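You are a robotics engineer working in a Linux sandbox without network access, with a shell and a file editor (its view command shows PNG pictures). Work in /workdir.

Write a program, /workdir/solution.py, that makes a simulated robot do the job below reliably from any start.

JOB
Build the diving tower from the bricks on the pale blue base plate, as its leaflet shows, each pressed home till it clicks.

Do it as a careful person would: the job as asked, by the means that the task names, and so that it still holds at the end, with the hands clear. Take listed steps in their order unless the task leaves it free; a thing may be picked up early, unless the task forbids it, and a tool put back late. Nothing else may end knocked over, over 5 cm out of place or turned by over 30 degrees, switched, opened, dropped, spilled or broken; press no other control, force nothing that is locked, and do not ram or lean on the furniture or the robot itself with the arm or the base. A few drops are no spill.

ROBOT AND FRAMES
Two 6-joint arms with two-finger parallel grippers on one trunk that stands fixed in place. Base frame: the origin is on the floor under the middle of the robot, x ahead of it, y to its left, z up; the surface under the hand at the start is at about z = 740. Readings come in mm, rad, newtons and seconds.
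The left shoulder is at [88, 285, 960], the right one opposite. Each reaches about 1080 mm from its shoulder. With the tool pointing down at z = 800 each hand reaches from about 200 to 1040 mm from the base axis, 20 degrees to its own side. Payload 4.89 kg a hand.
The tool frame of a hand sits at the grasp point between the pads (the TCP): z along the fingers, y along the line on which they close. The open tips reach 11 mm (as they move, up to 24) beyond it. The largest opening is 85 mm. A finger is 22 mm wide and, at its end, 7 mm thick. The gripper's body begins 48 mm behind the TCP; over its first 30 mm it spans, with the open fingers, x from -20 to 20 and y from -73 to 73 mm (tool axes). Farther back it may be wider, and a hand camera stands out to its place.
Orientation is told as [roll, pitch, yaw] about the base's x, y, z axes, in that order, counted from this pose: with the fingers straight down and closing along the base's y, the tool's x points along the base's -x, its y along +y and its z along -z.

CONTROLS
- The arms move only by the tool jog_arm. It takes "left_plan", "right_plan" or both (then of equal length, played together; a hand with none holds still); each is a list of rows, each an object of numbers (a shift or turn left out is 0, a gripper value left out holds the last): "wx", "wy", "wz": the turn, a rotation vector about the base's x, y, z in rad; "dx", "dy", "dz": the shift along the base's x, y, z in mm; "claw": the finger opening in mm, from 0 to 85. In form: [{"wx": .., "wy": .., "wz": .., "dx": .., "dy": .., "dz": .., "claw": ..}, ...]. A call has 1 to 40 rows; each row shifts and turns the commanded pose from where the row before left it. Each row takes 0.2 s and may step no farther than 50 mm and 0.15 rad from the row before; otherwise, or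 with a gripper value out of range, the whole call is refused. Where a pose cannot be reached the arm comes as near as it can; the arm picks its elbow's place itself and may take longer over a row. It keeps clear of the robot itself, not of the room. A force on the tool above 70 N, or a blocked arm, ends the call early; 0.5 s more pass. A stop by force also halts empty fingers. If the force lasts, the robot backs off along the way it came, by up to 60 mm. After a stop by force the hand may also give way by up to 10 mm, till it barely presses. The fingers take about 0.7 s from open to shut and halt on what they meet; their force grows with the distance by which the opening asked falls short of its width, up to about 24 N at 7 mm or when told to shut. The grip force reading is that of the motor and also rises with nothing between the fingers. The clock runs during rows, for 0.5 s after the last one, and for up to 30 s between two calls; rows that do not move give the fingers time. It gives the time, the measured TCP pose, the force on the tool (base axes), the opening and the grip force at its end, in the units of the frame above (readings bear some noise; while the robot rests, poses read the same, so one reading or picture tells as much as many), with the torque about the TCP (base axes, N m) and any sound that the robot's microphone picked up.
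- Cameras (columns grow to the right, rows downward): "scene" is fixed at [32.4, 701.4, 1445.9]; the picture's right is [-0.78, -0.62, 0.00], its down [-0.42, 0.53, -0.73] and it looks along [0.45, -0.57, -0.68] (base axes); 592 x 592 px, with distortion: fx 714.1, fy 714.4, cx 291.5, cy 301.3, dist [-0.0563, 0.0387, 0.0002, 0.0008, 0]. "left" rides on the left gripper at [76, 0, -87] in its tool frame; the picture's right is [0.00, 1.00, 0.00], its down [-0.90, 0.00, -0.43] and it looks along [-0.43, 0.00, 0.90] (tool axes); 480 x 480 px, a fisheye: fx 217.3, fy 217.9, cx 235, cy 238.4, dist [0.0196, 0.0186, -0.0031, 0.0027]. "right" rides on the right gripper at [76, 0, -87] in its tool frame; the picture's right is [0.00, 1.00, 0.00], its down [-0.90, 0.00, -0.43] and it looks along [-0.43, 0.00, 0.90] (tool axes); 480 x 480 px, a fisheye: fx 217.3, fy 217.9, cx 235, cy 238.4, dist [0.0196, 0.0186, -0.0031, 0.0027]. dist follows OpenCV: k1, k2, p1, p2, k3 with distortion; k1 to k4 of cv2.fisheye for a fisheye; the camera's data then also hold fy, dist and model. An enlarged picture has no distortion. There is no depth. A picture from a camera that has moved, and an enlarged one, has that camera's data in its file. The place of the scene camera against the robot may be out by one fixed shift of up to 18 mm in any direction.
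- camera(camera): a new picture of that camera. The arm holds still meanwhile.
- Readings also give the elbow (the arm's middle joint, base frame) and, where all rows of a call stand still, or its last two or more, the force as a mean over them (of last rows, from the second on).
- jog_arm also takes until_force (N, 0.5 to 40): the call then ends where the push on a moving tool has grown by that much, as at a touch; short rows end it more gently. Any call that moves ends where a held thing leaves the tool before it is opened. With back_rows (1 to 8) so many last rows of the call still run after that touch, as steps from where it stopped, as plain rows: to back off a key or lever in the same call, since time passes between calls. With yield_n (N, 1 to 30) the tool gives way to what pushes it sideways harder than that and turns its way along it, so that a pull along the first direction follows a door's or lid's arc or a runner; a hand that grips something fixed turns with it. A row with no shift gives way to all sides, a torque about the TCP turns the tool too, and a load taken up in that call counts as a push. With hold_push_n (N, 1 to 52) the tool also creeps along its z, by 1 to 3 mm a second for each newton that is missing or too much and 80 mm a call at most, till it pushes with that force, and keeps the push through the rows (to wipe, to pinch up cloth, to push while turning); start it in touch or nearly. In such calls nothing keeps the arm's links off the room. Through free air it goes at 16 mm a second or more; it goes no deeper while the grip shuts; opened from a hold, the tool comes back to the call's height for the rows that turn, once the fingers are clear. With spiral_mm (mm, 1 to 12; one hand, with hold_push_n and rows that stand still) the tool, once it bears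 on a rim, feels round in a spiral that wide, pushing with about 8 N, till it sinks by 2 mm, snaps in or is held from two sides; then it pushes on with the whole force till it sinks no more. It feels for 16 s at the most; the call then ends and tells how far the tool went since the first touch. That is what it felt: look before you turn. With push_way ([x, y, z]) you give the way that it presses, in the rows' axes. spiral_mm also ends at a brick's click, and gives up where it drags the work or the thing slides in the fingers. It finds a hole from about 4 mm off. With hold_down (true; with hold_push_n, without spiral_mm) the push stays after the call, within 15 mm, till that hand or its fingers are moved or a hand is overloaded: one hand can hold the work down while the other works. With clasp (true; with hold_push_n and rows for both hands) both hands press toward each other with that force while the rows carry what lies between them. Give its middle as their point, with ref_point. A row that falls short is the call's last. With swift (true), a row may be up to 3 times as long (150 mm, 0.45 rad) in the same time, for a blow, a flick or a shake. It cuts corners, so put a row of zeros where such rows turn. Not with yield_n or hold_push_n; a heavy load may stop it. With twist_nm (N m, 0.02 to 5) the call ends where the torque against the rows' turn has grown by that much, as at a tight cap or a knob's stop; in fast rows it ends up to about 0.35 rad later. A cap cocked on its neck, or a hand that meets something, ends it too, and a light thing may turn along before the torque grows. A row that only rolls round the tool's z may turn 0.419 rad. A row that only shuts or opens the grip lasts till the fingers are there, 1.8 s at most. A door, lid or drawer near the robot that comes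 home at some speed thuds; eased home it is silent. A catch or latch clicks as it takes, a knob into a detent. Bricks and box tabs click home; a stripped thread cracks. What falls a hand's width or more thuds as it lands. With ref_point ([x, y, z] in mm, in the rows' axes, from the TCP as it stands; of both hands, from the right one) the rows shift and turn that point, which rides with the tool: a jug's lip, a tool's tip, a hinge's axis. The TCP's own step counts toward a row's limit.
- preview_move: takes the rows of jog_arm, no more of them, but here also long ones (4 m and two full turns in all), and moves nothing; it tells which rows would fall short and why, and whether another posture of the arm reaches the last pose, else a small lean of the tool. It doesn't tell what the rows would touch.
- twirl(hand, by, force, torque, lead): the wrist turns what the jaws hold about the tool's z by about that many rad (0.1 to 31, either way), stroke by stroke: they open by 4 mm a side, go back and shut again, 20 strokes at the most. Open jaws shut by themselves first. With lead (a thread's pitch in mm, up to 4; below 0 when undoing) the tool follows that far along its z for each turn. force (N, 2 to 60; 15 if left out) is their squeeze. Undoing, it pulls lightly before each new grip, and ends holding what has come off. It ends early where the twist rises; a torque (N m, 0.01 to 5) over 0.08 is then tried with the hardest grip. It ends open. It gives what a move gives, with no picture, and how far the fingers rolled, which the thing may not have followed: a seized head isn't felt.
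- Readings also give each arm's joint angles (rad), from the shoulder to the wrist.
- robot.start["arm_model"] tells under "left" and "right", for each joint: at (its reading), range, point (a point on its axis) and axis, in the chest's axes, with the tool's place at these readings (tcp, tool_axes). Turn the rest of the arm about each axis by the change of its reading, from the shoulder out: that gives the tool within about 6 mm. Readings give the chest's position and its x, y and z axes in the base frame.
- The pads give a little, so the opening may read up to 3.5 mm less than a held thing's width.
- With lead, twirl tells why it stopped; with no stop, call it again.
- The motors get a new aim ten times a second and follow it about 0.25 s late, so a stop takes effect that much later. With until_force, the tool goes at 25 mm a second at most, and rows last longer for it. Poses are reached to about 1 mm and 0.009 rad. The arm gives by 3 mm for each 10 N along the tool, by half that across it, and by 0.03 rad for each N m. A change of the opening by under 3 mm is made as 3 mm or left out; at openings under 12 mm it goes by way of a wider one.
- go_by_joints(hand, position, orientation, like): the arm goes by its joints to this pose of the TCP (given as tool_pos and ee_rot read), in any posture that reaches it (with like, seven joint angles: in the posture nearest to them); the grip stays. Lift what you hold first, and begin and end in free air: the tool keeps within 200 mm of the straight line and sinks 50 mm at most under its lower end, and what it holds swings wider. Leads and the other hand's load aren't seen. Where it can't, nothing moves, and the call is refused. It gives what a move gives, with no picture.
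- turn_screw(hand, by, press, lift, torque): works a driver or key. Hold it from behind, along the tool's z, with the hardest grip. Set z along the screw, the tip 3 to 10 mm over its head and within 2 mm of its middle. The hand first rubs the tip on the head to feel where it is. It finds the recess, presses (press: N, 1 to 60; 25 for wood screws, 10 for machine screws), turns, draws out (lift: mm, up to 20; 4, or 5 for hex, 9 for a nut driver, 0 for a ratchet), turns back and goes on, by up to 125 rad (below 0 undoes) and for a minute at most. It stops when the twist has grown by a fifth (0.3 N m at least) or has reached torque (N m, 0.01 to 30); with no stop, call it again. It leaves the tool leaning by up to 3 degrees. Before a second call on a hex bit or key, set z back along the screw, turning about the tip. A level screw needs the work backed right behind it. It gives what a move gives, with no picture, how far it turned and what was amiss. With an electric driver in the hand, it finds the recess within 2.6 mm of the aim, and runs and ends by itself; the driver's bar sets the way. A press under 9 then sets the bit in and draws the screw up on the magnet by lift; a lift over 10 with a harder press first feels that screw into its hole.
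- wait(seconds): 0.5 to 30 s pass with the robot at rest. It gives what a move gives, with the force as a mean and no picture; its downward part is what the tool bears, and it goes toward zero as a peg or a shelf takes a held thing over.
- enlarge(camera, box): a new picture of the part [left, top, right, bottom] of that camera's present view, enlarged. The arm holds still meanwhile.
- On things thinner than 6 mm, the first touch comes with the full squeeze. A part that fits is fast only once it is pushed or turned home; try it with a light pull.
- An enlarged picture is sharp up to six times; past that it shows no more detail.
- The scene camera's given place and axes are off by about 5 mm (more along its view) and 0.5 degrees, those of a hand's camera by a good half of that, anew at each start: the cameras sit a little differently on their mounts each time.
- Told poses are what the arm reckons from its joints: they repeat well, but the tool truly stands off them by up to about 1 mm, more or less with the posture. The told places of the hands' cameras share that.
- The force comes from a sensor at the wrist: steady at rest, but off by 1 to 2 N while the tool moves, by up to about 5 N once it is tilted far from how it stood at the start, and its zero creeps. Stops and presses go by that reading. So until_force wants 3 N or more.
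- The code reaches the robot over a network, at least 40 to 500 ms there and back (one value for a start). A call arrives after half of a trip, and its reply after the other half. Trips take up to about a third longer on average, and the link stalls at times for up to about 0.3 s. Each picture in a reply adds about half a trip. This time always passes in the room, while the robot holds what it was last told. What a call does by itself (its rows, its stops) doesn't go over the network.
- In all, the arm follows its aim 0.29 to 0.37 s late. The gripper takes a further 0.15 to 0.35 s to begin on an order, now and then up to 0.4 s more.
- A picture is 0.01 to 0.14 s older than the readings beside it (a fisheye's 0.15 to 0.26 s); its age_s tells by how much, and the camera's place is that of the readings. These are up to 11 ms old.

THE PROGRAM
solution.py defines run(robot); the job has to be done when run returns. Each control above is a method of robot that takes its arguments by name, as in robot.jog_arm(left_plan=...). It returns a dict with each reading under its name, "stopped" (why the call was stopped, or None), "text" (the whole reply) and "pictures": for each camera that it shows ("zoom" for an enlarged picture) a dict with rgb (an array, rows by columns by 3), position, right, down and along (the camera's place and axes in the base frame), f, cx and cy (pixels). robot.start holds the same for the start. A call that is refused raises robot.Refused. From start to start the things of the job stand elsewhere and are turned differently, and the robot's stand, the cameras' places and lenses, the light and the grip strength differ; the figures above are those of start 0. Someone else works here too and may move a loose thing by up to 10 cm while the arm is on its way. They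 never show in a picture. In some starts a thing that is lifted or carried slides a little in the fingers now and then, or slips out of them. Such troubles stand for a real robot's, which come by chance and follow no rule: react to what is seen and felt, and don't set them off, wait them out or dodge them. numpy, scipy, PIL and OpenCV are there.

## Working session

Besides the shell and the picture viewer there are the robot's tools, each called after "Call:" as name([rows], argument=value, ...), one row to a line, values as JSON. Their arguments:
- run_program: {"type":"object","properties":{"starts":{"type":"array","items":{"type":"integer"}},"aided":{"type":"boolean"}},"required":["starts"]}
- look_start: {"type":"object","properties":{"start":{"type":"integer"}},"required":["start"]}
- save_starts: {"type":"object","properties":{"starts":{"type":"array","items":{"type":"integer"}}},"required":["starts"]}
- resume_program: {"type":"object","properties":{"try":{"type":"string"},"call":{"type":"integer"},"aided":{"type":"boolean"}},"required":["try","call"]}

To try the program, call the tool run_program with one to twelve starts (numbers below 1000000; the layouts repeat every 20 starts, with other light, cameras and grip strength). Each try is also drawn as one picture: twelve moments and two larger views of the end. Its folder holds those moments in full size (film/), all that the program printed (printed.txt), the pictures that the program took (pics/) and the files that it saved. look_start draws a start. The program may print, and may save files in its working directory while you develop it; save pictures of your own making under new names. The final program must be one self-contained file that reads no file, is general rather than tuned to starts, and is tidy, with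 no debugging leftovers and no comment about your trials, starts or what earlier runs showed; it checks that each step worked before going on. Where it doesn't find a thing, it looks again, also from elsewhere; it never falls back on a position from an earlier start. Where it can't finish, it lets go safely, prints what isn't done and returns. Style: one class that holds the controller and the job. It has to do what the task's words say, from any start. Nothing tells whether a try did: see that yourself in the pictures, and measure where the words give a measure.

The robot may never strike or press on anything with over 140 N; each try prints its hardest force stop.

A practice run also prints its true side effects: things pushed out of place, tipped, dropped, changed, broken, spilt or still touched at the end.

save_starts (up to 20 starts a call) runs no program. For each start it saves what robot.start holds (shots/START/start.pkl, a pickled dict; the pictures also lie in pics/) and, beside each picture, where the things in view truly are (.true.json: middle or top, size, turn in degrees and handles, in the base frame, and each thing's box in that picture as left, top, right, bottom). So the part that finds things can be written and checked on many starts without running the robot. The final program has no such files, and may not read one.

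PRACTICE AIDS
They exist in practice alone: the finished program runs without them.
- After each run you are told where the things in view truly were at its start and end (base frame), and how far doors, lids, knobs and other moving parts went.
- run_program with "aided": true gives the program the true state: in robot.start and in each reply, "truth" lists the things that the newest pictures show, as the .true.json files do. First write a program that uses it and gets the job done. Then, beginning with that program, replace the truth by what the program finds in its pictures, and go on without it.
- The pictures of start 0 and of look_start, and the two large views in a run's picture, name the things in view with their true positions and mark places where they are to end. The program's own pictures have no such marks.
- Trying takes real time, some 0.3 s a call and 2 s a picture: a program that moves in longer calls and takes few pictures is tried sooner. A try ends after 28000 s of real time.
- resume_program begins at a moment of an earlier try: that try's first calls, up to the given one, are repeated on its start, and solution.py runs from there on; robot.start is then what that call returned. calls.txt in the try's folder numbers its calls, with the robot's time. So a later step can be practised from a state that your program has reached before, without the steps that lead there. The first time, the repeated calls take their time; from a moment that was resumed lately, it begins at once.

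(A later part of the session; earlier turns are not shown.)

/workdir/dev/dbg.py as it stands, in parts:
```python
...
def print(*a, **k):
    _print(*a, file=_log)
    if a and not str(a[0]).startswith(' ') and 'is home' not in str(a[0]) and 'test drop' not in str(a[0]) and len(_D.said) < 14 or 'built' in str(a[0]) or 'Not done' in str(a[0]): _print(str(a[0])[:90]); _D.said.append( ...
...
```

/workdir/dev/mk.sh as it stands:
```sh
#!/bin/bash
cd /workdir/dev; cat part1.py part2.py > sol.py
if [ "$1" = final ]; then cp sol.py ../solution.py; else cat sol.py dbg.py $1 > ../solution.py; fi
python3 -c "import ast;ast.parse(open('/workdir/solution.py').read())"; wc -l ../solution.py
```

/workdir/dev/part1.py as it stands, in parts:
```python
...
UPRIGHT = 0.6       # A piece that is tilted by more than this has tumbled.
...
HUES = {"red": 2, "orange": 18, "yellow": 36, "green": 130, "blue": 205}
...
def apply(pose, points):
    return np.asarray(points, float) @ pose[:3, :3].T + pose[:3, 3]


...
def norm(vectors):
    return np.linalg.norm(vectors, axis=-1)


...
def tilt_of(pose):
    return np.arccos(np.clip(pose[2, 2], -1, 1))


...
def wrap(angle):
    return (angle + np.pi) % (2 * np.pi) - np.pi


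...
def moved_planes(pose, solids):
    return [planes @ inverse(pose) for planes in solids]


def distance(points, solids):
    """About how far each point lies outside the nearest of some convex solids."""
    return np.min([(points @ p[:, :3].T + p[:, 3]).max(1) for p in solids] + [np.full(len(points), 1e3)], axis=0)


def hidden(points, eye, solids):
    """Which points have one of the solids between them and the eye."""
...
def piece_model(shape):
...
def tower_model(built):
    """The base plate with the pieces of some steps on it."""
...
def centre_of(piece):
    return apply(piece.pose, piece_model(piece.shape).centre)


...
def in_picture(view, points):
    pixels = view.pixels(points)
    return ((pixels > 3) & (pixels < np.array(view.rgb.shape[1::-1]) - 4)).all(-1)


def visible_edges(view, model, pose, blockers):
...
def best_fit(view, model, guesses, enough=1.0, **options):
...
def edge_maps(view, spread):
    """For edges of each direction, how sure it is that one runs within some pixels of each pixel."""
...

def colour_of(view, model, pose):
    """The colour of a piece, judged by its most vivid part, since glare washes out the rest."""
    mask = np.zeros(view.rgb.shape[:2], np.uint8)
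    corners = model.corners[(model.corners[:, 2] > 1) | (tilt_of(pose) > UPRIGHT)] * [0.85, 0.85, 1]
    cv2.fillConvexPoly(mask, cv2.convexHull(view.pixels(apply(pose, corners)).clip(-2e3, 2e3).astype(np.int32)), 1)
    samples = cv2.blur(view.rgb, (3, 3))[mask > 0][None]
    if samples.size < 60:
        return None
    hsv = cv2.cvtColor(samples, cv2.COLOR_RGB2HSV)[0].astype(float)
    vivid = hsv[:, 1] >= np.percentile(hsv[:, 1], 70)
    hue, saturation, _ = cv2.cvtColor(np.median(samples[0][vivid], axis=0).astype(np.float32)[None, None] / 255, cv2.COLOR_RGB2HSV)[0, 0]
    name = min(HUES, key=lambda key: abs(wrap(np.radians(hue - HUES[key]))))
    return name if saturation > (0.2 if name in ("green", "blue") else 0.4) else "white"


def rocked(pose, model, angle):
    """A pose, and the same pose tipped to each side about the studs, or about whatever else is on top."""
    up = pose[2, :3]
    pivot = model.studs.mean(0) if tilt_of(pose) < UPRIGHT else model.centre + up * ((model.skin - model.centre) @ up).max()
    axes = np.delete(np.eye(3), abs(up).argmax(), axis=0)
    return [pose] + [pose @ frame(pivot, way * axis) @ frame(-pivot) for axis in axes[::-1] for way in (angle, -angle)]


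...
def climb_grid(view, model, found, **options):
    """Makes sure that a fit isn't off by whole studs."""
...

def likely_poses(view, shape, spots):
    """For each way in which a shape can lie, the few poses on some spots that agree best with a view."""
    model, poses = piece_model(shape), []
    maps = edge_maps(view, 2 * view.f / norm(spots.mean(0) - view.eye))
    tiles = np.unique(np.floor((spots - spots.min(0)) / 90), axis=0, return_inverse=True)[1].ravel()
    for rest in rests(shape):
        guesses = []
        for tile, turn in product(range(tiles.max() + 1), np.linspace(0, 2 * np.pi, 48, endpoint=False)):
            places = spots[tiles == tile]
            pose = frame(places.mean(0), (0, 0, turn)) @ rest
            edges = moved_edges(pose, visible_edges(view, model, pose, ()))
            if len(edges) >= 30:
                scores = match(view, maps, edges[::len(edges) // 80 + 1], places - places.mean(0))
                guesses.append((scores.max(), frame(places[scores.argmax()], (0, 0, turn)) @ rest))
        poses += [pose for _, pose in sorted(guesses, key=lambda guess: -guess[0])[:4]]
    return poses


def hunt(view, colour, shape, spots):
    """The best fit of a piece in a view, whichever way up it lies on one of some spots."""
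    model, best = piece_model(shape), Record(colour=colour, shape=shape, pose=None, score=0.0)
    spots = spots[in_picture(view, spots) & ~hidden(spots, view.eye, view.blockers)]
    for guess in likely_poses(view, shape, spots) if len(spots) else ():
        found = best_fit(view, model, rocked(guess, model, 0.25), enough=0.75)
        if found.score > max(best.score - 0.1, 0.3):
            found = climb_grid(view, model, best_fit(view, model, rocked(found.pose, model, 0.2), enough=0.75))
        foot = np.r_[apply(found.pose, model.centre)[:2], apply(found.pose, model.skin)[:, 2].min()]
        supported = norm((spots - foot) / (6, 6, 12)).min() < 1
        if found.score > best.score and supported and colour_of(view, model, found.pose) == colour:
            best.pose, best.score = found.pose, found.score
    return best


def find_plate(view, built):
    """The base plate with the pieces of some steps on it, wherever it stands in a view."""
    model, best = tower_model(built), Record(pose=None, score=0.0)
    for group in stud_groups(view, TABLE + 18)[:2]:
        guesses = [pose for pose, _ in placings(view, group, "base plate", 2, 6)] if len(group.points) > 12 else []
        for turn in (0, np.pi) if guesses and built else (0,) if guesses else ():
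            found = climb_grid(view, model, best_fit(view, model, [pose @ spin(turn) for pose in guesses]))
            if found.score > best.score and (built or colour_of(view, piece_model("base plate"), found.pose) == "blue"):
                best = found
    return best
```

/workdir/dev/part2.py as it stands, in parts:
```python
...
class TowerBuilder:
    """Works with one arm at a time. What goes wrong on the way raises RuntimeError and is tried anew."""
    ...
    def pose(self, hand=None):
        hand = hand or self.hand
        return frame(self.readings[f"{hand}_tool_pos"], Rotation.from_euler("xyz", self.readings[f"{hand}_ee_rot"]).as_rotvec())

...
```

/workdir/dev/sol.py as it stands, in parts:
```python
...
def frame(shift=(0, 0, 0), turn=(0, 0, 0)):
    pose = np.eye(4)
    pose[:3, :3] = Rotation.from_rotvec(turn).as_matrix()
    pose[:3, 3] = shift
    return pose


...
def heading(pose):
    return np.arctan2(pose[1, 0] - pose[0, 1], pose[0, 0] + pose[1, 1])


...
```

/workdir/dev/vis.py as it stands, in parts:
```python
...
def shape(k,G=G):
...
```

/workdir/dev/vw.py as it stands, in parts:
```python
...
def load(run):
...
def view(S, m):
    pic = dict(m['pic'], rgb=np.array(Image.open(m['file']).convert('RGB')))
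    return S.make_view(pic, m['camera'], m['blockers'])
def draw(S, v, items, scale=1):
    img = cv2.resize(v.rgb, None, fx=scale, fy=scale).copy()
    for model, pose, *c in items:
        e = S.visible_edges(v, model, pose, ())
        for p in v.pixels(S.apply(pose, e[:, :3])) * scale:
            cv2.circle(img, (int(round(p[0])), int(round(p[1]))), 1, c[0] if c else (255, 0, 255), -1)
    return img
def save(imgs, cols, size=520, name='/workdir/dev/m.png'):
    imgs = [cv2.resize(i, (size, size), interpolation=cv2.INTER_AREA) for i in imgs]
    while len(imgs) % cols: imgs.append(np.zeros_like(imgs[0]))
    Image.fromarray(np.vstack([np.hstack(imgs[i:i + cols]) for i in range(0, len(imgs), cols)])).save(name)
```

```bash
cd /workdir/runs; grep -n "STOP" 017_start56/log.txt | cut -c1-260; echo; grep -n "DROP 9" 017_start38/log.txt; grep -v "^   jog" 017_start38/log.txt | awk '/DROP 9/{f=1} f' | cut -c1-200 | head -50
```

```text
499:   jog 638 r n2  [363.4  36.3 804.4] h91.9 t1.3 F[ 0.3 -0.4 -0.1] w0.0 STOP stopped in row 2 (right hand): the force on the tool passed its limit at 70 N (the readings are from after the stop); the commanded pose is now the measured one 

789:DROP 9 green slope tilt 1.1
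DROP 9 green slope tilt 1.1
Trying anew: the green slope test drop.
  TRUTH [('white four bri', [417.0, 191.0, 803.0], -79.0, 1), ('red four brick', [354.0, 178.0, 764.0], -79.0, 0), ('white four bri', [417.0, 191.0, 764.0], -79.0, 0), ('yellow six bui', [358.0, 163.0
 calibrate #197 (0.0s): left [-77.    0.6  86.6] 0.90
 hunt #205 (16.5s) green slope spots 10928 0.49 [431.9  78.8 786.4] up [-0.2 -0.1 -1. ] z [ 0.2 -0.  -1. ]
 hunt #206 (2.1s) green 2x2 brick spots 497 0.51 [434.9  77.4 785.4] up [ 0.2  0.9 -0.2] z [-0.9 -0.2 -0.2]
 hunt #206 (3.4s) green slope spots 497 0.50 [427.6  83.7 797.3] up [0.3 0.9 0.2] z [ 0.2 -1.   0.2]
 hunt #207 (15.7s) green slope spots 10545 0.00 
 hunt #208 (16.5s) green slope spots 10915 0.44 [431.   79.  786.6] up [-0.1 -0.  -1. ] z [ 0.2 -0.  -1. ]
 hunt #209 (1.8s) green 2x2 brick spots 498 0.41 [436.7  80.6 792.5] up [ 0.1  1.  -0.3] z [-0.9 -0.2 -0.3]
 hunt #209 (2.6s) green slope spots 498 0.56 [435.3  79.3 774.1] up [0. 0. 1.] z [0. 0. 1.]
 hunt #210 (14.0s) green slope spots 10388 0.00 
 hunt #211 (14.8s) green slope spots 10671 0.49 [431.9  78.9 786.3] up [-0.2 -0.1 -1. ] z [ 0.2 -0.  -1. ]
 hunt #212 (2.0s) green 2x2 brick spots 499 0.50 [435.9  77.7 785.8] up [-0.2  0.9  0.3] z [0.9 0.2 0.3]
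 hunt #212 (3.6s) green slope spots 499 0.47 [429.   81.6 788.8] up [-0.1 -0.2 -1. ] z [-0.2 -0.1 -1. ]
 calibrate #212 (0.0s): left [-77.    0.6  86.6] 0.90
 hunt #220 (14.8s) green slope spots 10928 0.00 
 hunt #221 (13.4s) green slope spots 10545 0.63 [408.2 132.8 774.2] up [-0.  -1.   0.1] z [1.  0.2 0.1]
 hunt #222 (1.9s) green 2x2 brick spots 537 0.53 [408.5 133.1 766.1] up [0.2 1.  0.1] z [1.  0.2 0.1]
 hunt #222 (3.1s) green slope spots 537 0.47 [409.1 134.3 765.5] up [0.3 0.9 0.1] z [1.  0.2 0.1]
 hunt #223 (16.5s) green slope spots 10915 0.35 [429.   92.6 792.2] up [0.9 0.3 0.3] z [0.9 0.2 0.3]
 hunt #224 (2.0s) green 2x2 brick spots 471 0.51 [434.6  85.1 783. ] up [ 0.2  1.  -0.1] z [-1.  -0.2 -0.1]
 hunt #224 (4.0s) green slope spots 471 0.46 [434.   88.8 791.3] up [ 0.2  0.  -1. ] z [-0.   0.2 -1. ]
 hunt #225 (15.4s) green slope spots 10388 0.41 [431.9  91.4 799. ] up [ 0.3  0.1 -1. ] z [ 0.   0.3 -1. ]
 hunt #226 (1.7s) green 2x2 brick spots 473 0.47 [435.5  84.3 787.7] up [ 0.  0. -1.] z [ 0. -0. -1.]
 hunt #226 (3.4s) green slope spots 473 0.47 [435.2  86.3 785.3] up [ 0. -0.  1.] z [-0.  0.  1.]
 hunt #227 (16.3s) green slope spots 10671 0.35 [435.7  84.2 783.7] up [-0.7 -0.  -0.8] z [-0.1  0.6 -0.8]
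 hunt #228 (2.1s) green 2x2 brick spots 506 0.48 [435.3  84.3 788.1] up [ 0. -0. -1.] z [ 0. -0. -1.]
 hunt #228 (3.7s) green slope spots 506 0.48 [435.3  84.3 788.1] up [ 0. -0. -1.] z [ 0. -0. -1.]
 search_near #228 (193.3s): done
 calibrate #228 (0.0s): left [-77.    0.6  86.6] 0.90
 calibrate #233 (0.0s): left [-77.    0.6  86.6] 0.90
 calibrate #235 (0.0s): left [-77.    0.6  86.6] 0.90
 calibrate #239 (0.0s): right [-78.   -0.4  87.8] 0.86
 calibrate #241 (0.0s): right [-78.   -0.4  87.8] 0.86
 hunt #246 (22.6s) green slope spots 17424 0.00 
 hunt #247 (22.3s) green slope spots 17424 0.00 
 calibrate #247 (0.0s): right [-78.   -0.4  87.8] 0.86
 hunt #251 (22.4s) green slope spots 17424 0.00 
 hunt #252 (21.9s) green slope spots 17424 0.42 [662.1  38.7 757.8] up [-0.  0. -1.] z [ 0.  0. -1.]
 hunt #253 (1.5s) green 2x2 brick spots 400 0.26 [674.3  67.  758. ] up [0.1 1.  0. ] z [ 1.  -0.2  0. ]
 hunt #253 (2.9s) green slope spots 400 0.36 [651.4  38.4 750.6] up [-0.2  0.1  1. ] z [-0.  -0.2  1. ]
 calibrate #253 (0.0s): left [-77.    0.6  86.6] 0.90
 hunt #259 (24.1s) green slope spots 18317 0.00 
 hunt #260 (29.4s) green slope spots 18215 0.00 
 calibrate #260 (0.0s): left [-77.    0.6  86.6] 0.90
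 hunt #264 (27.5s) green slope spots 17424 0.00 
 hunt #265 (24.4s) green slope spots 17424 0.00 
 calibrate #265 (0.0s): left [-77.    0.6  86.6] 0.90
 hunt #268 (22.9s) green slope spots 17424 0.00 
```

```bash
cd /workdir/runs; grep -v "^   jog" 017_start57/log.txt | awk '/DROP 6/{f=1} f' | cut -c1-200 | head -70
```

```text
DROP 6 yellow 2x6 plate tilt 0.6
Trying anew: the yellow 2x6 plate test drop.
  TRUTH [('white four bri', [630.0, 48.0, 764.0], -14.0, 0), ('red four brick', [614.0, -14.0, 764.0], 166.0, 0), ('white four bri', [630.0, 48.0, 803.0], 166.0, 0), ('yellow six bui', [645.0, 44.0, 8
 calibrate #121 (0.2s): right [-74.7  -0.3  92.3] 0.77
 note #123 (0.0s): yellow 2x6 plate [600.  -45.8 748. ] h-14.6 t1.2 0.78
 search_near #123 (0.7s): done
 survey #123 (0.0s): missing {} loose 4
 plan #123 (2.2s): green slope right grip [ 0.   0.  27.8] h0.0 t0.0 open 45.5 cost 80.9
 measure #124 (0.0s): green slope 0.95 [ 563.3 -113.5  746.1] h-83.3 t0.5 moved 3.10
 measure #125 (0.1s): yellow 2x6 plate 0.76 [600.8 -43.7 747.2] h-14.7 t1.4 moved 2.71
 plan #125 (2.4s): green slope right grip [ 0.   0.  27.8] h0.0 t0.0 open 45.5 cost 80.0
 measure #126 (0.0s): green slope 0.96 [ 563.7 -113.8  746.1] h-83.2 t0.4 moved 0.56
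 measure #127 (0.0s): green slope 0.77 [ 562.7 -114.5  781.5] h-83.3 t0.6 moved 0.80
 track_held #127 (0.0s): [  1.1  -0.2 -27.4] h-0.1 t0.2
 note #127 (0.0s): green slope [ 578.  -116.1  746.6] h90.1 t0.3 0.60
 put_aside #127 (0.6s): done
 plan #127 (2.2s): green slope right grip [ 0.   0.  27.8] h0.0 t0.0 open 45.5 cost 80.0
 measure #128 (0.0s): green slope 0.92 [ 578.5 -116.6  746.6] h90.2 t0.6 moved 0.80
 measure #129 (0.0s): yellow 2x6 plate 0.71 [602.7 -45.2 746.2] h-14.2 t0.5 moved 3.38
 plan #129 (2.2s): green slope right grip [ 0.   0.  27.8] h0.0 t0.0 open 45.5 cost 80.0
 measure #130 (0.0s): green slope 0.90 [ 578.2 -116.3  746.5] h90.2 t0.5 moved 0.50
 measure #131 (0.0s): green slope 0.80 [ 577.4 -115.9  781.3] h89.2 t0.4 moved 0.99
 track_held #131 (0.0s): [  0.1  -0.3 -28.4] h-0.4 t0.5
 note #131 (0.0s): green slope [ 578.1 -116.   746.4] h89.9 t0.2 0.60
 put_aside #131 (0.5s): done
 plan #131 (2.4s): green slope right grip [ 0.   0.  27.8] h0.0 t0.0 open 45.5 cost 80.0
 measure #132 (0.0s): green slope 0.91 [ 578.4 -116.7  746.3] h90.1 t0.6 moved 0.86
 measure #133 (0.0s): yellow 2x6 plate 0.71 [602.4 -45.2 746.1] h-14.3 t0.4 moved 0.38
 plan #133 (2.4s): green slope right grip [ 0.   0.  27.8] h0.0 t0.0 open 45.5 cost 80.0
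 measure #134 (0.0s): green slope 0.92 [ 578.4 -116.5  746.7] h90.0 t0.5 moved 0.50
 measure #135 (0.0s): green slope 0.82 [ 578.6 -116.   781.2] h89.9 t0.6 moved 1.07
 track_held #135 (0.0s): [  0.2  -0.3 -28.2] h-0.0 t0.4
 note #135 (0.0s): green slope [ 578.5 -116.1  746.2] h89.9 t0.2 0.60
 put_aside #135 (0.5s): done
 plan #135 (2.5s): green slope right grip [ 0.   0.  27.8] h0.0 t0.0 open 45.5 cost 80.0
 measure #136 (0.0s): green slope 0.90 [ 578.7 -117.   746.3] h90.0 t0.6 moved 0.94
 measure #137 (0.0s): yellow 2x6 plate 0.73 [602.6 -45.3 745.9] h-14.3 t0.4 moved 0.33
 plan #137 (2.4s): green slope right grip [ 0.   0.  27.8] h0.0 t0.0 open 45.5 cost 80.0
 measure #138 (0.0s): green slope 0.91 [ 578.4 -116.8  746.8] h90.0 t0.6 moved 0.63
 measure #139 (0.0s): green slope 0.82 [ 578.3 -115.2  780.6] h89.9 t0.6 moved 1.29
 track_held #139 (0.0s): [  1.5  -0.2 -28.9] h-0.0 t0.5
 note #139 (0.0s): green slope [ 578.4 -116.4  746.1] h89.9 t0.0 0.60
 put_aside #139 (0.5s): done
 plan #139 (2.6s): green slope right grip [ 0.   0.  27.8] h0.0 t0.0 open 45.5 cost 80.0
 measure #140 (0.0s): green slope 0.91 [ 578.8 -117.3  746.6] h90.0 t0.6 moved 1.27
 measure #141 (0.0s): yellow 2x6 plate 0.72 [602.7 -45.  746.1] h-14.3 t0.3 moved 0.35
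 plan #141 (2.6s): green slope right grip [ 0.   0.  27.8] h0.0 t0.0 open 45.5 cost 80.0
 measure #142 (0.0s): green slope 0.92 [ 578.3 -117.   746.6] h90.0 t0.6 moved 0.55
 measure #143 (0.0s): green slope 0.82 [ 578.7 -116.6  781.2] h89.9 t0.7 moved 0.90
 track_held #143 (0.0s): [  0.6  -0.3 -28.7] h0.0 t0.4
 note #143 (0.0s): green slope [ 578.8 -116.5  746.2] h89.9 t0.2 0.60
 put_aside #143 (0.6s): done
 plan #143 (2.5s): green slope right grip [ 0.   0.  27.8] h0.0 t0.0 open 45.5 cost 80.0
 measure #144 (0.0s): green slope 0.92 [ 579.2 -117.   746.3] h89.9 t0.6 moved 0.68
 measure #145 (0.0s): yellow 2x6 plate 0.71 [602.6 -45.3 746.2] h-14.2 t0.5 moved 0.33
 plan #145 (2.7s): green slope right grip [ 0.   0.  27.8] h0.0 t0.0 open 45.5 cost 80.0
 measure #146 (0.0s): green slope 0.91 [ 579.  -116.8  746.5] h89.9 t0.6 moved 0.35
 measure #147 (0.0s): green slope 0.81 [ 578.5 -116.7  780.5] h90.0 t0.5 moved 0.65
 track_held #147 (0.0s): [  0.3  -0.3 -28.6] h0.1 t0.4
 note #147 (0.0s): green slope [ 577.7 -116.6  746.2] h90.0 t0.2 0.60
 put_aside #147 (0.5s): done
 plan #147 (2.4s): green slope right grip [ 0.   0.  27.8] h0.0 t0.0 open 45.5 cost 80.0
 measure #148 (0.0s): green slope 0.91 [ 578.3 -117.5  746.6] h90.1 t0.6 moved 1.28
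 measure #149 (0.0s): yellow 2x6 plate 0.72 [602.9 -45.1 745.9] h-14.3 t0.4 moved 0.53
 plan #149 (2.4s): green slope right grip [ 0.   0.  27.8] h0.0 t0.0 open 45.5 cost 80.0
 measure #150 (0.0s): green slope 0.92 [ 578.1 -117.4  746.7] h90.1 t0.6 moved 0.31
 measure #151 (0.0s): green slope 0.82 [ 578.1 -116.4  781. ] h90.6 t0.5 moved 1.40
 track_held #151 (0.0s): [  1.   -0.2 -28.6] h0.2 t0.2
 note #151 (0.0s): green slope [ 577.9 -116.7  746.4] h90.0 t0.1 0.60
 put_aside #151 (0.5s): done
```

```bash
cd /workdir/dev; cat vw.py; sed -n 488,503p ../runs/017_start56/log.txt | cut -c1-170; ls ../runs/017_start38/pics | sed -n '1,3p'; ls ../runs/017_start38/pics | wc -l
```

```text
import pickle, glob, sys, numpy as np, cv2
from PIL import Image
sys.path.insert(0, '/workdir/dev')
def load(run):
    out = []
    with open(f'/workdir/runs/{run}/views.pkl', 'rb') as f:
        while True:
            try: out.append(pickle.load(f))
            except EOFError: break
    files = sorted(glob.glob(f'/workdir/runs/{run}/pics/*_zoom.png'), key=lambda p: int(p.split('/')[-1].split('_')[0]))
    for m, p in zip(out, files): m['file'] = p
    return {m['n']: m for m in out}
def view(S, m):
    pic = dict(m['pic'], rgb=np.array(Image.open(m['file']).convert('RGB')))
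    return S.make_view(pic, m['camera'], m['blockers'])
def draw(S, v, items, scale=1):
    img = cv2.resize(v.rgb, None, fx=scale, fy=scale).copy()
    for model, pose, *c in items:
        e = S.visible_edges(v, model, pose, ())
        for p in v.pixels(S.apply(pose, e[:, :3])) * scale:
            cv2.circle(img, (int(round(p[0])), int(round(p[1]))), 1, c[0] if c else (255, 0, 255), -1)
    return img
def save(imgs, cols, size=520, name='/workdir/dev/m.png'):
    imgs = [cv2.resize(i, (size, size), interpolation=cv2.INTER_AREA) for i in imgs]
    while len(imgs) % cols: imgs.append(np.zeros_like(imgs[0]))
    Image.fromarray(np.vstack([np.hstack(imgs[i:i + cols]) for i in range(0, len(imgs), cols)])).save(name)
 measure #174 (0.0s): green 2x2 brick 0.89 [363.9  35.1 757.2] h-178.5 t0.9 moved 3.75
 track_tower #175 (0.2s): 0.67 [397.5 -27.  746.3] h91.5 t0.3 OFF -0.03 1.02 4.16 rot [-0.6  0.3  0. ] apart 1.25
   jog 625 r n2  [363.3  35.8 825.1] h91.3 t0.2 F[ 0.2 -0.5 -0.3] w0.0  
   jog 627 r n5 uf [364.3  35.8 807.7] h91.3 t0.4 F[-0.3 -0.4 -0.2] w0.0  
   jog 628 r n5 uf [364.2  35.9 803.8] h91.8 t0.3 F[ 0.2 -0.6  1.2] w0.0 TOUCH 
   jog 630 r n4  [364.2  36.  803.6] h91.8 t0.3 F[-3.5 -4.6 20.7] w0.0  
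   jog 631 r n4  [364.2  36.  803.5] h91.8 t0.4 F[-5.6 -4.8 35.3] w0.0  
   jog 633 r n4  [364.2  36.  803.5] h91.8 t0.5 F[-4.5 -5.  47.1] w0.0  
   jog 634 r n4  [364.2  36.  803.4] h91.8 t0.7 F[-3.8 -4.9 55.7] w0.0  
   jog 636 r n4  [364.2  36.  803.4] h91.8 t1.0 F[-3.6 -2.9 57.6] w0.0  
   jog 637 r n2  [364.1  35.1 803.6] h91.8 t1.2 F[ 4.5  6.8 17.3] w0.0  
   jog 638 r n2  [363.4  36.3 804.4] h91.9 t1.3 F[ 0.3 -0.4 -0.1] w0.0 STOP stopped in row 2 (right hand): the force on the tool passed its limit at 70 N (the readings ar
  PRESS 8 top sank -0.6 click False
   jog 640 r n3  [363.2  36.3 819.9] h91.9 t1.3 F[ 0.4 -0.2 -0.4] w0.0  
   jog 641 r n2  [364.7  36.2 844.9] h91.4 t0.1 F[ 0.3 -0.1 -0.2] w40.0  
 press_from_above #175 (0.1s): done
000_left.json
000_left.png
000_right.json
590
```

```bash
cd /workdir/dev; sed -n 474,487p ../runs/017_start56/log.txt | cut -c1-170;  sed -n 504,530p ../runs/017_start56/log.txt | grep -v "^   jog" | cut -c1-170; cat > t17.py <<'E'
import vw, sol as S
V = vw.load('017_start38')
ims = [vw.view(S, V[n]).rgb for n in (205, 207, 221, 222)]
vw.save(ims, 2, 480)
E
python3 t17.py
```

```text
 track_tower #171 (0.3s): 0.67 [397.5 -26.9 746.5] h91.5 t0.2 OFF 0.18 -1.94 25.66 rot [-0.   0.1 -0.5] apart 2.03
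   jog 612 r n4 uf [363.9  35.9 791.4] h91.3 t0.4 F[ 0.  -0.6  0.3] w31.6  
 measure #172 (0.0s): green 2x2 brick 0.82 [364.   35.9 760.6] h-178.5 t0.3 moved 0.17
 track_held #172 (0.0s): [ -0.2  -0.1 -30.8] h90.2 t0.3
 track_tower #173 (0.2s): 0.69 [397.5 -26.9 746.4] h91.5 t0.2 OFF -0.13 0.41 7.54 rot [-0.2  0.   0. ] apart 0.53
   jog 614 r n6 uf [363.8  35.9 787.7] h91.3 t0.4 F[0.2 0.1 0.9] w31.6 TOUCH 
   jog 616 r n4  [363.9  35.9 787.5] h91.4 t0.7 F[-4.1 -4.9 21.2] w31.6  
   jog 617 r n4  [364.1  36.1 784.5] h91.3 t0.8 F[-1.4 -2.7 25.9] w31.6  
   jog 618 r n2  [363.8  35.7 784.5] h91.3 t0.9 F[1.9 1.9 9.6] w31.6  
   jog 619 r n2  [363.9  35.7 784.5] h91.3 t0.7 F[0.1 1.8 5.1] w31.6  
   jog 621 r n2  [363.8  35.6 784.5] h91.3 t0.7 F[0.6 1.9 2.5] w31.6  
  PRESS 8 -0.04 0.41 3.84 -0.20 0.02 0.05 tip 7.5 sank 3.2 click False
   jog 622 r n1  [363.3  34.4 783.6] h91.3 t0.7 F[-0.3 -0.1  0.2] w36.4  
   jog 624 r n5  [363.2  34.7 824.1] h91.3 t0.7 F[ 0.1 -0.5 -0.1] w36.4  
 measure #176 (0.0s): green 2x2 brick 0.88 [364.7  36.6 754.4] h-178.6 t3.0 moved 3.96
 track_tower #177 (0.2s): 0.66 [398.2 -26.6 746.3] h91.4 t0.3 OFF 0.03 -0.06 1.29 rot [-0.5  3.   0. ] apart 1.08
  PRESS 8 top sank 1.3 click True
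 press_from_above #177 (0.0s): done
 measure #178 (0.0s): green 2x2 brick 0.88 [364.4  36.8 753.1] h-178.7 t0.4 moved 2.31
 track_tower #179 (0.2s): 0.66 [397.9 -26.7 746.5] h91.3 t0.3 OFF 0.04 -0.24 -0.16 rot [-0.   0.3  0. ] apart 0.28
The green 2x2 brick is home.
 plan #179 (0.3s): green slope right grip [ 0.   0.  27.8] h180.0 t0.0 open 45.5 cost 4.1
 measure #180 (0.0s): green slope 0.86 [301.1   7.1 746.8] h-12.8 t0.2 moved 1.93
 plan #180 (0.3s): green slope right grip [ 0.   0.  27.8] h180.0 t0.0 open 45.5 cost 3.3
 measure #181 (0.0s): green slope 0.88 [300.5   7.  746.5] h-12.6 t0.2 moved 0.75
```

View /workdir/dev/m.png

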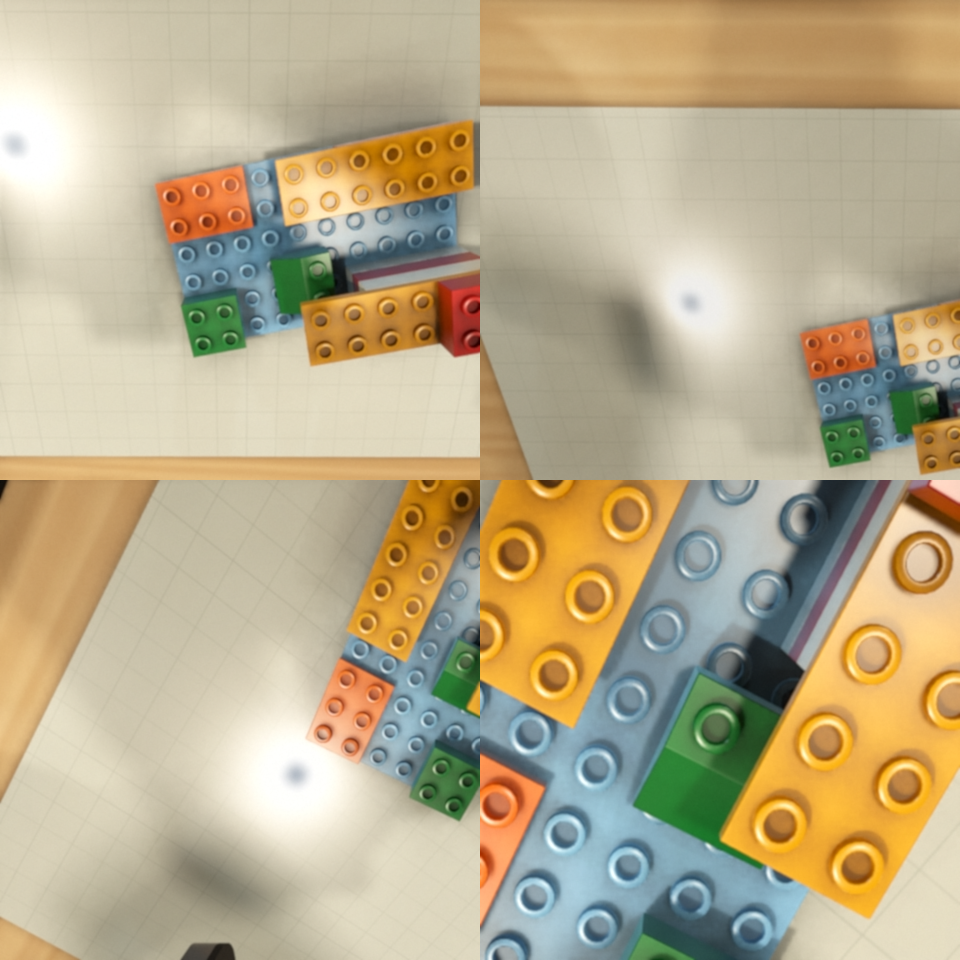

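```bash
cd /workdir/dev; cp part1.py part1_v4.py; cp part2.py part2_v4.py; python3 - <<'E'
import re
p1=open('part1.py').read(); p2=open('part2.py').read()
old=p1[p1.index('def hunt('):p1.index('def find_plate(')]
new='''def hunt(view, colour, shape, spots, blockers):
    """The best fit of a piece in a view, whichever way up it lies on one of some spots. Blockers may hide some of it."""
    model, best = piece_model(shape), Record(colour=colour, shape=shape, pose=None, score=0.0)
    spots = spots[in_picture(view, spots) & ~hidden(spots, view.eye, view.blockers)]
    options = dict(enough=0.75, blockers=blockers)
    for guess in likely_poses(view, shape, spots) if len(spots) else ():
        found = best_fit(view, model, rocked(guess, model, 0.25), **options)
        if found.score > max(best.score - 0.1, 0.3):
            found = best_fit(view, model, rocked(found.pose, model, 0.2), **options)
            found = climb_grid(view, model, found, blockers=blockers)
        foot = np.r_[apply(found.pose, model.centre)[:2], apply(found.pose, model.skin)[:, 2].min()]
        possible = norm((spots - foot) / (6, 6, 12)).min() < 1 and distance(apply(found.pose, model.skin), blockers).min() > -3
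        if found.score > best.score and possible and colour_of(view, model, found.pose) == colour:
            best.pose, best.score = found.pose, found.score
    return best


'''
p1=p1.replace(old,new)
open('part1.py','w').write(p1)
E
./mk.sh >/dev/null; cat > t17.py <<'E'
import vw, sol as S, numpy as np, time
np.set_printoptions(precision=1, suppress=True)
V = vw.load('017_start38'); ims=[]
for n,c,r in ((205,(420,110),125),(208,(420,110),125),(221,(400,100),125),(222,(408,133),25),(206,(432,79),25),(209,(432,79),25)):
    m=V[n]; v=vw.view(S,m)
    b=S.TowerBuilder.__new__(S.TowerBuilder); b.plate=m['plate']; b.built=m['built']; b.loose=[]
    t=time.time(); f=S.hunt(v,'green','slope',b.spots(c,r),S.moved_planes(b.plate,S.tower_model(b.built).body))
    print(n,round(f.score,2),None if f.pose is None else (S.centre_of(f),f.pose[2,:3]),round(time.time()-t))
    ims.append(vw.draw(S,v,[(S.piece_model('slope'),f.pose)] if f.pose is not None else []))
vw.save(ims,3,400)
E
python3 t17.py
```

```text
205 0.43 (array([432.9,  79.5, 794.8]), array([ 1. , -0.1, -0.1])) 18
208 0.48 (array([433.6,  79.3, 788.5]), array([ 1. , -0.1, -0.2])) 13
221 0.52 (array([410.3, 130.5, 773. ]), array([1. , 0.2, 0.2])) 12
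222 0.62 (array([407.5, 133.8, 768.4]), array([-0.6,  0.8,  0. ])) 3
206 0.48 (array([438.7,  80.5, 791. ]), array([ 0.9, -0.1, -0.4])) 5
209 0.48 (array([426.8,  84.8, 797.9]), array([0.3, 1. , 0.1])) 4
```

```bash
cd /workdir/dev; cat > t18.py <<'E'
import vw, sol as S, numpy as np, time
np.set_printoptions(precision=1, suppress=True)
V = vw.load('017_start38'); ims=[]
t=[x for x in V[222]['truth'] if 'green' in x['name'] and 'slop' in x['name']][0]; print(t)
model=S.piece_model('slope')
for n in (205,221,222):
    m=V[n]; v=vw.view(S,m); bl=S.moved_planes(m['plate'],S.tower_model(m['built']).body)
    for h in (-78,102):
        g=S.frame((414,131,757),(0,0,np.radians(h)))
        f=S.best_fit(v,model,S.rocked(g,model,0.2),blockers=bl); print(n,h,round(f.score,2),f.pose[:3,3],f.pose[2,:3], S.colour_of(v,model,f.pose), S.distance(S.apply(f.pose, model.skin), bl).min())
        if h==-78: ims.append(vw.draw(S,v,[(model,f.pose)]))
vw.save(ims,3,480)
E
python3 t18.py
```

```text
{'name': 'green two-by-two sloped brick', 'centre': [414.0, 131.0, 768.0], 'size': [32.0, 32.0, 23.0], 'yaw': -78.0, 'tilt': 0, 'foot_top_z': [757.0, 780.0]}
205 -78 0.51 [418.5 130.6 763. ] [-0.   0.2  1. ] green 6.528669839260488
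205 102 0.36 [417.9 132.6 759.1] [ 0.1 -0.2  1. ] green 2.1189175822621564
221 -78 0.56 [415.7 129.8 757.2] [-0.   0.1  1. ] green 3.807059905495862
221 102 0.42 [416.  128.5 757. ] [-0.2 -0.1  1. ] green 1.5267535123078915
222 -78 0.72 [415.2 129.3 757. ] [-0.  0.  1.] yellow 4.206310579573369
222 102 0.47 [416.  129.  758.7] [-0.2 -0.1  1. ] yellow 3.31277694966991
```

View /workdir/dev/m.png

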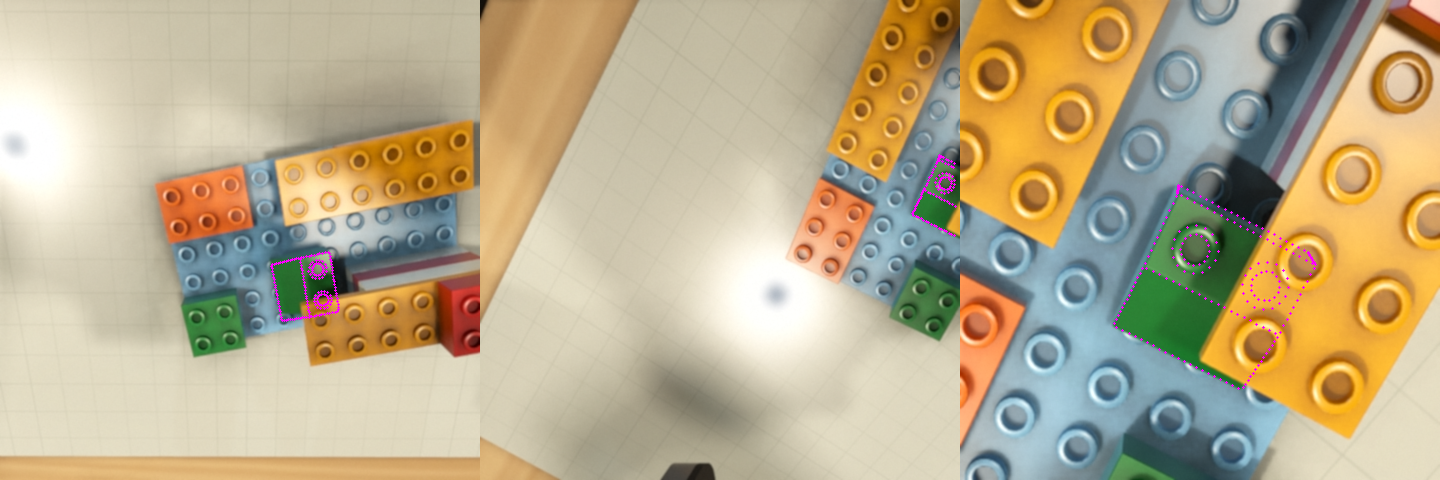

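```bash
cd /workdir/dev; python3 - <<'E'
p1=open('part1.py').read(); p2=open('part2.py').read()
old=p1[p1.index('def colour_of('):p1.index('    if samples.size < 60')]
new='''def silhouette(view, points):
    """The pixels within the hull of some points."""
    mask = np.zeros(view.rgb.shape[:2], np.uint8)
    if len(points):
        cv2.fillConvexPoly(mask, cv2.convexHull(view.pixels(points).clip(-2e3, 2e3).astype(np.int32)), 1)
    return mask > 0


def colour_of(view, model, pose, blockers=()):
    """The colour of a piece, judged by its most vivid part, since glare washes out the rest."""
    corners = model.corners[(model.corners[:, 2] > 1) | (tilt_of(pose) > UPRIGHT)] * [0.85, 0.85, 1]
    in_sight = visible_edges(view, model, pose, blockers)[:, :3]
    mask = silhouette(view, apply(pose, corners)) & silhouette(view, apply(pose, in_sight))
    samples = cv2.blur(view.rgb, (3, 3))[mask][None]
'''
p1=p1.replace(old,new).replace("possible and colour_of(view, model, found.pose) == colour","possible and colour_of(view, model, found.pose, blockers) == colour")
open('part1.py','w').write(p1)
E
./mk.sh >/dev/null; python3 t17.py
```

```text
205 0.43 (array([432.9,  79.5, 794.8]), array([ 1. , -0.1, -0.1])) 18
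208 0.48 (array([433.6,  79.3, 788.5]), array([ 1. , -0.1, -0.2])) 13
221 0.52 (array([410.3, 130.5, 773. ]), array([1. , 0.2, 0.2])) 12
222 0.62 (array([407.5, 133.8, 768.4]), array([-0.6,  0.8,  0. ])) 3
206 0.48 (array([438.7,  80.5, 791. ]), array([ 0.9, -0.1, -0.4])) 4
209 0.48 (array([426.8,  84.8, 797.9]), array([0.3, 1. , 0.1])) 4
```

```bash
cd /workdir/dev; cat > t18.py <<'E'
import vw, sol as S, numpy as np, time
np.set_printoptions(precision=1, suppress=True)
V = vw.load('017_start38'); ims=[]
model=S.piece_model('slope')
for n,c,r in ((205,(420,110),125),(221,(400,100),125),(222,(408,133),25)):
    m=V[n]; v=vw.view(S,m)
    b=S.TowerBuilder.__new__(S.TowerBuilder); b.plate=m['plate']; b.built=m['built']; b.loose=[]
    bl=S.moved_planes(m['plate'],S.tower_model(m['built']).body)
    sp=b.spots(c,r); sp=sp[S.in_picture(v,sp)]
    for name,s in (('all',sp),('visible',sp[~S.hidden(sp+(0,0,15),v.eye,bl)])):
        print(n,name,[(g[:3,3].round().tolist(),round(np.degrees(S.heading(g)))) for g in S.likely_poses(v,'slope',s)[:4]])
E
python3 t18.py
```

```text
205 all [([372.0, 82.0, 763.0], 7), ([365.0, 130.0, 756.0], -75), ([372.0, 82.0, 763.0], 15), ([365.0, 130.0, 756.0], 97)]
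205 visible [([372.0, 82.0, 763.0], 7), ([368.0, 115.0, 756.0], -75), ([372.0, 82.0, 763.0], 15), ([368.0, 115.0, 756.0], -83)]
221 all [([372.0, 88.0, 763.0], -83), ([368.0, 115.0, 756.0], -75), ([375.0, 75.0, 763.0], 105), ([372.0, 88.0, 763.0], -165)]
221 visible [([375.0, 75.0, 763.0], 105), ([372.0, 90.0, 763.0], -173), ([372.0, 88.0, 763.0], -83), ([435.0, 85.0, 775.0], 7)]
222 all [([423.0, 146.0, 820.0], 97), ([396.0, 138.0, 756.0], 7), ([423.0, 143.0, 820.0], -75), ([420.0, 143.0, 820.0], -165)]
222 visible [([423.0, 143.0, 820.0], 7), ([423.0, 146.0, 820.0], 97), ([420.0, 143.0, 820.0], -83), ([423.0, 146.0, 820.0], 15)]
```

```bash
cd /workdir/dev; python3 - <<'E'
p1=open('part1.py').read(); p2=open('part2.py').read()
old=p1[p1.index('    hue, saturation, _ = cv2.cvtColor(np.median'):p1.index('def rocked(')]
p1=p1.replace(old,'''    return str(colour_names(np.median(samples[0][vivid], axis=0)[None, None])[0, 0])


''')
p1=p1.replace('def silhouette(','''def colour_names(rgb):
    """The name of the colour of each pixel."""
    hue, saturation, _ = cv2.split(cv2.cvtColor(rgb.astype(np.float32) / 255, cv2.COLOR_RGB2HSV))
    names = np.array(list(HUES))[abs(wrap(np.radians(hue[..., None] - list(HUES.values())))).argmin(-1)]
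    return np.where(saturation > np.where(np.isin(names, ("green", "blue")), 0.2, 0.4), names, "white")


def shows_colour(view, colour, points):
    """Round which points the view shows some of a colour."""
    window = int(24 * view.f / norm(points.mean(0) - view.eye)) + 1
    share = cv2.blur(np.float32(colour_names(cv2.blur(view.rgb, (3, 3))) == colour), (window, window))
    columns, rows = np.rint(view.pixels(points)).astype(int).clip(0, np.array(share.shape[::-1]) - 1).T
    return share[rows, columns] > 0.2


def silhouette(''')
p1=p1.replace('''    spots = spots[in_picture(view, spots) & ~hidden(spots, view.eye, view.blockers)]
    options''','''    spots = spots[in_picture(view, spots) & ~hidden(spots, view.eye, view.blockers)]
    spots = spots[shows_colour(view, colour, spots + (0, 0, 10))] if len(spots) else spots
    options''')
open('part1.py','w').write(p1)
E
./mk.sh >/dev/null; python3 t17.py; head -30 t13.py t14.py | cut -c1-160
```

```text
205 0.5 (array([431.9,  78.8, 786.4]), array([-0.2, -0.1, -1. ])) 4
208 0.48 (array([431.1,  78.8, 786.5]), array([-0.2, -0.1, -1. ])) 4
221 0.62 (array([408.2, 133.7, 776.2]), array([-0.1, -1. ,  0.1])) 3
222 0.62 (array([407.5, 133.8, 768.4]), array([-0.6,  0.8,  0. ])) 3
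206 0.48 (array([428.1,  83.6, 794.2]), array([-0.3, -1. ,  0.2])) 5
209 0.48 (array([428.9,  81.7, 789.3]), array([-0.1, -0.2, -1. ])) 4
==> t13.py <==
import sys,glob,re,pickle; sys.path.insert(0,'/workdir/dev')
import numpy as np, vw
good=[];bad=[]
def ident(n):
    c=n.split()[0]
    s='slope' if 'sloped' in n else '2x4 brick' if 'four' in n else '2x6 plate' if 'six' in n else '2x3 plate' if 'three' in n else '2x2 brick'
    return c,s
for d in sorted(glob.glob('/workdir/runs/01[2345]_*')):
    run=d.split('/')[-1]
    try: V=vw.load(run); L=open(d+'/log.txt').read()
    except Exception as e: continue
    for m in re.finditer(r' note #(\d+) \S+ (\w+) (slope|\S+ \w+) \[(.*?)\] h\S+ t(\S+) (\S+)',L):
        n=int(m[1]); p=np.array(m[4].split(),float); sc=float(m[6])
        if sc==0: continue
        T=[t for t in (V[n]['truth'] or []) if 'two-by' in t['name']]
        if not T: continue
        t=min(T,key=lambda t:np.linalg.norm(np.array(t['centre'][:2])-p[:2])); dist=np.linalg.norm(np.array(t['centre'][:2])-p[:2])
        rng=np.linalg.norm(V[n]['camera'][:3,3]-p)
        ok=ident(t['name'])==(m[2],m[3]) and dist<(14 if float(m[5])>30 else 9) and abs(float(m[5])-t['tilt'])<20
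        (good if ok else bad).append((sc,round(rng),run,n,m[2],m[3],ident(t['name']),round(dist),float(m[5]),t['tilt']))
s=np.array([g[0] for g in good]); print(len(s),np.percentile(s,[0,1,2,5,10,25,50]))
for g in sorted(good)[:10]: print(g)
print()
for b in sorted(bad): print(b)

==> t14.py <==
import sys,time; sys.path.insert(0,'/workdir/dev')
import sol as S, vw, numpy as np, re
np.set_printoptions(precision=2, suppress=True, linewidth=200)
def go(run,ns,col,shapes,c,R):
    V=vw.load(run)
    for n in ns:
        v=vw.view(S,V[n]); st=np.arange(-R,R,2.5); spots=np.array([(c[0]+a,c[1]+b,743) for a in st for b in st])
        for shape in shapes:
            t=time.time(); r=S.hunt(v,col,shape,spots); print(run,n,shape,f'{time.time()-t:.1f}s',round(r.score,2),None if r.pose is None else (S.centre_of(r),r
go('015_start53',[223],'green',['2x2 brick','slope'],(502,89),25)
go('015_start39',[99,110,112,132,273,284],'red',['2x4 brick','slope'],(222,-60),25)
go('015_start39',[111,113],'red',['2x4 brick'],(222,-60),120)
go('015_start39',[335],'green',['2x2 brick','slope'],(433,-186),25)
go('015_start39',[294],'green',['2x2 brick','slope'],(233,275),25)
```

```bash
cd /workdir/dev; python3 - <<'E'
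p1=open('part1.py').read(); p2=open('part2.py').read()
old=p1[p1.index('def shows_colour('):p1.index('def silhouette(')]
p1=p1.replace(old,'')
old=p1[p1.index('def likely_poses('):p1.index('    tiles = np.unique')]
p1=p1.replace(old,'''def likely_poses(view, colour, shape, spots):
    """For each way in which a piece can lie, the few poses on some spots that agree best with a view."""
    model, poses = piece_model(shape), []
    scale = view.f / norm(spots.mean(0) - view.eye)
    names = colour_names(cv2.blur(view.rgb, (3, 3)))
    maps = edge_maps(view, 2 * scale) * cv2.dilate(np.float32(np.isin(names, (colour, "white"))), np.ones((int(3 * scale) + 1,) * 2))
    tinted = cv2.blur(np.float32(names == colour), (int(24 * scale) + 1,) * 2) > 0.2
    columns, rows = np.rint(view.pixels(spots + (0, 0, 10))).astype(int).clip(0, np.array(names.shape[::-1]) - 1).T
    spots = spots[tinted[rows, columns]]
    if not len(spots):
        return poses
''')
p1=p1.replace('''    spots = spots[shows_colour(view, colour, spots + (0, 0, 10))] if len(spots) else spots
''','').replace('likely_poses(view, shape, spots) if','likely_poses(view, colour, shape, spots) if')
open('part1.py','w').write(p1)
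E
./mk.sh >/dev/null; python3 t17.py
```

```text
205 0.5 (array([431.9,  78.8, 786.4]), array([-0.2, -0.1, -1. ])) 4
208 0.5 (array([435.3,  80.2, 795.9]), array([ 0.1,  0.9, -0.3])) 4
221 0.71 (array([406.9, 134.8, 774. ]), array([-0.5,  0.8,  0. ])) 3
222 0.62 (array([407.4, 133.8, 768.4]), array([-0.6,  0.8,  0. ])) 3
206 0.49 (array([433.3,  79.8, 787.6]), array([ 0.,  0., -1.])) 4
209 0.53 (array([431.4,  79.2, 785.8]), array([-0.9,  0. , -0.3])) 5
```

```bash
cd /workdir/dev; cat > t18.py <<'E'
import vw, sol as S, numpy as np, time
np.set_printoptions(precision=1, suppress=True)
V = vw.load('017_start38'); ims=[]
model=S.piece_model('slope')
for n,c,r in ((205,(420,110),125),(221,(400,100),125),(222,(408,133),25)):
    m=V[n]; v=vw.view(S,m)
    b=S.TowerBuilder.__new__(S.TowerBuilder); b.plate=m['plate']; b.built=m['built']; b.loose=[]
    bl=S.moved_planes(m['plate'],S.tower_model(m['built']).body)
    sp=b.spots(c,r); sp=sp[S.in_picture(v,sp)]
    for g in S.likely_poses(v,'green','slope',sp)[:4]:
        f=S.best_fit(v,model,S.rocked(g,model,0.25),blockers=bl)
        print(n,g[:3,3].round().tolist(),round(np.degrees(S.heading(g))),round(f.score,2),f.pose[:3,3],f.pose[2,:3])
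E
python3 t18.py
```

```text
205 [432.0, 80.0, 775.0] -75 0.49 [433.6  78.3 765.2] [ 0.  -0.1  1. ]
205 [432.0, 80.0, 775.0] -83 0.48 [433.5  78.3 765.3] [ 0.  -0.1  1. ]
205 [432.0, 82.0, 775.0] 97 0.36 [433.8  82.3 769.9] [0. 0. 1.]
205 [422.0, 78.0, 756.0] -173 0.4 [425.9  77.  750.5] [-0.1 -0.   1. ]
221 [395.0, 140.0, 756.0] -165 0.36 [394.1 140.2 760.2] [0. 0. 1.]
221 [435.0, 85.0, 775.0] 7 0.45 [436.7  82.7 770.9] [ 0. -0.  1.]
221 [435.0, 88.0, 775.0] 15 0.41 [436.   85.5 772.1] [0. 0. 1.]
221 [435.0, 88.0, 775.0] 97 0.44 [436.5  83.2 771.8] [-0.2 -0.   1. ]
222 [416.0, 128.0, 756.0] -83 0.72 [415.1 129.3 757. ] [-0.  0.  1.]
222 [416.0, 130.0, 756.0] 15 0.41 [415.1 135.4 763.4] [0.1 0.2 1. ]
222 [396.0, 140.0, 756.0] 105 0.32 [394.5 140.5 753.1] [ 0. -0.  1.]
222 [416.0, 130.0, 756.0] 7 0.41 [415.1 135.4 763.3] [0.1 0.2 1. ]
```

```bash
cd /workdir/dev; python3 - <<'E'
p1=open('part1.py').read()
old=p1[p1.index('def silhouette('):p1.index('    hsv = cv2.cvtColor(samples')]
p1=p1.replace(old,'''def colour_of(view, model, pose, blockers=()):
    """The colour of a piece, judged by its most vivid part, since glare washes out the rest."""
    corners = model.corners[(model.corners[:, 2] > 1) | (tilt_of(pose) > UPRIGHT)] * [0.85, 0.85, 1]
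    points = apply(pose, np.random.default_rng(0).dirichlet(np.full(len(corners), 0.4), 1000) @ corners)
    points = points[in_picture(view, points) & ~hidden(points, view.eye, view.blockers + list(blockers))]
    if len(points) < 100:
        return None
    columns, rows = np.rint(view.pixels(points)).astype(int).T
    samples = cv2.blur(view.rgb, (3, 3))[rows, columns][None]
''')
open('part1.py','w').write(p1)
E
./mk.sh >/dev/null; python3 t17.py; cat part1_v4.py part2_v4.py > sol4.py; cat > t19.py <<'E'
import glob,re,numpy as np, vw, sol as S, sol4 as O
n=0;diff=[]
for d in sorted(glob.glob('/workdir/runs/01[34567]_*')):
    run=d.split('/')[-1]
    try: V=vw.load(run); L=open(d+'/log.txt').read()
    except Exception: continue
    for m in re.finditer(r' note #(\d+) \S+ (\w+) (slope|\S+ \w+) \[(.*?)\] h(\S+) t(\S+) (\S+)',L):
        k=int(m[1])
        if float(m[6])>8 or m[7]=='0.60' or k not in V or 'file' not in V[k]: continue
        v=vw.view(S,V[k]); model=S.piece_model(m[3]); pose=S.frame(np.array(m[4].split(),float),(0,0,np.radians(float(m[5]))))
        a,b=O.colour_of(v,model,pose),S.colour_of(v,model,pose); n+=1
        if a!=b or b!=m[2]: diff.append((run,k,m[2],m[3],a,b))
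print(n,diff)
E
python3 t19.py
```

```text
205 0.5 (array([431.9,  78.8, 786.4]), array([-0.2, -0.1, -1. ])) 4
208 0.5 (array([435.3,  80.2, 795.9]), array([ 0.1,  0.9, -0.3])) 4
221 0.71 (array([406.9, 134.8, 774. ]), array([-0.5,  0.8,  0. ])) 3
222 0.72 (array([414.9, 129.2, 766.7]), array([-0.,  0.,  1.])) 2
206 0.49 (array([433.3,  79.8, 787.6]), array([ 0.,  0., -1.])) 4
209 0.53 (array([431.4,  79.2, 785.8]), array([-0.9,  0. , -0.3])) 5
337 [('014_start33', 146, 'green', '2x2 brick', None, None), ('014_start34', 179, 'red', '2x4 brick', None, None), ('014_start36', 158, 'red', 'slope', 'white', 'white'), ('014_start36', 215, 'green', '2x2 brick', None, None), ('014_start36', 512, 'green', '2x2 brick', None, None), ('015_start38', 134, 'yellow', '2x6 plate', None, None), ('015_start38', 137, 'green', 'slope', None, None), ('015_start38', 140, 'green', '2x2 brick', None, None)]
```

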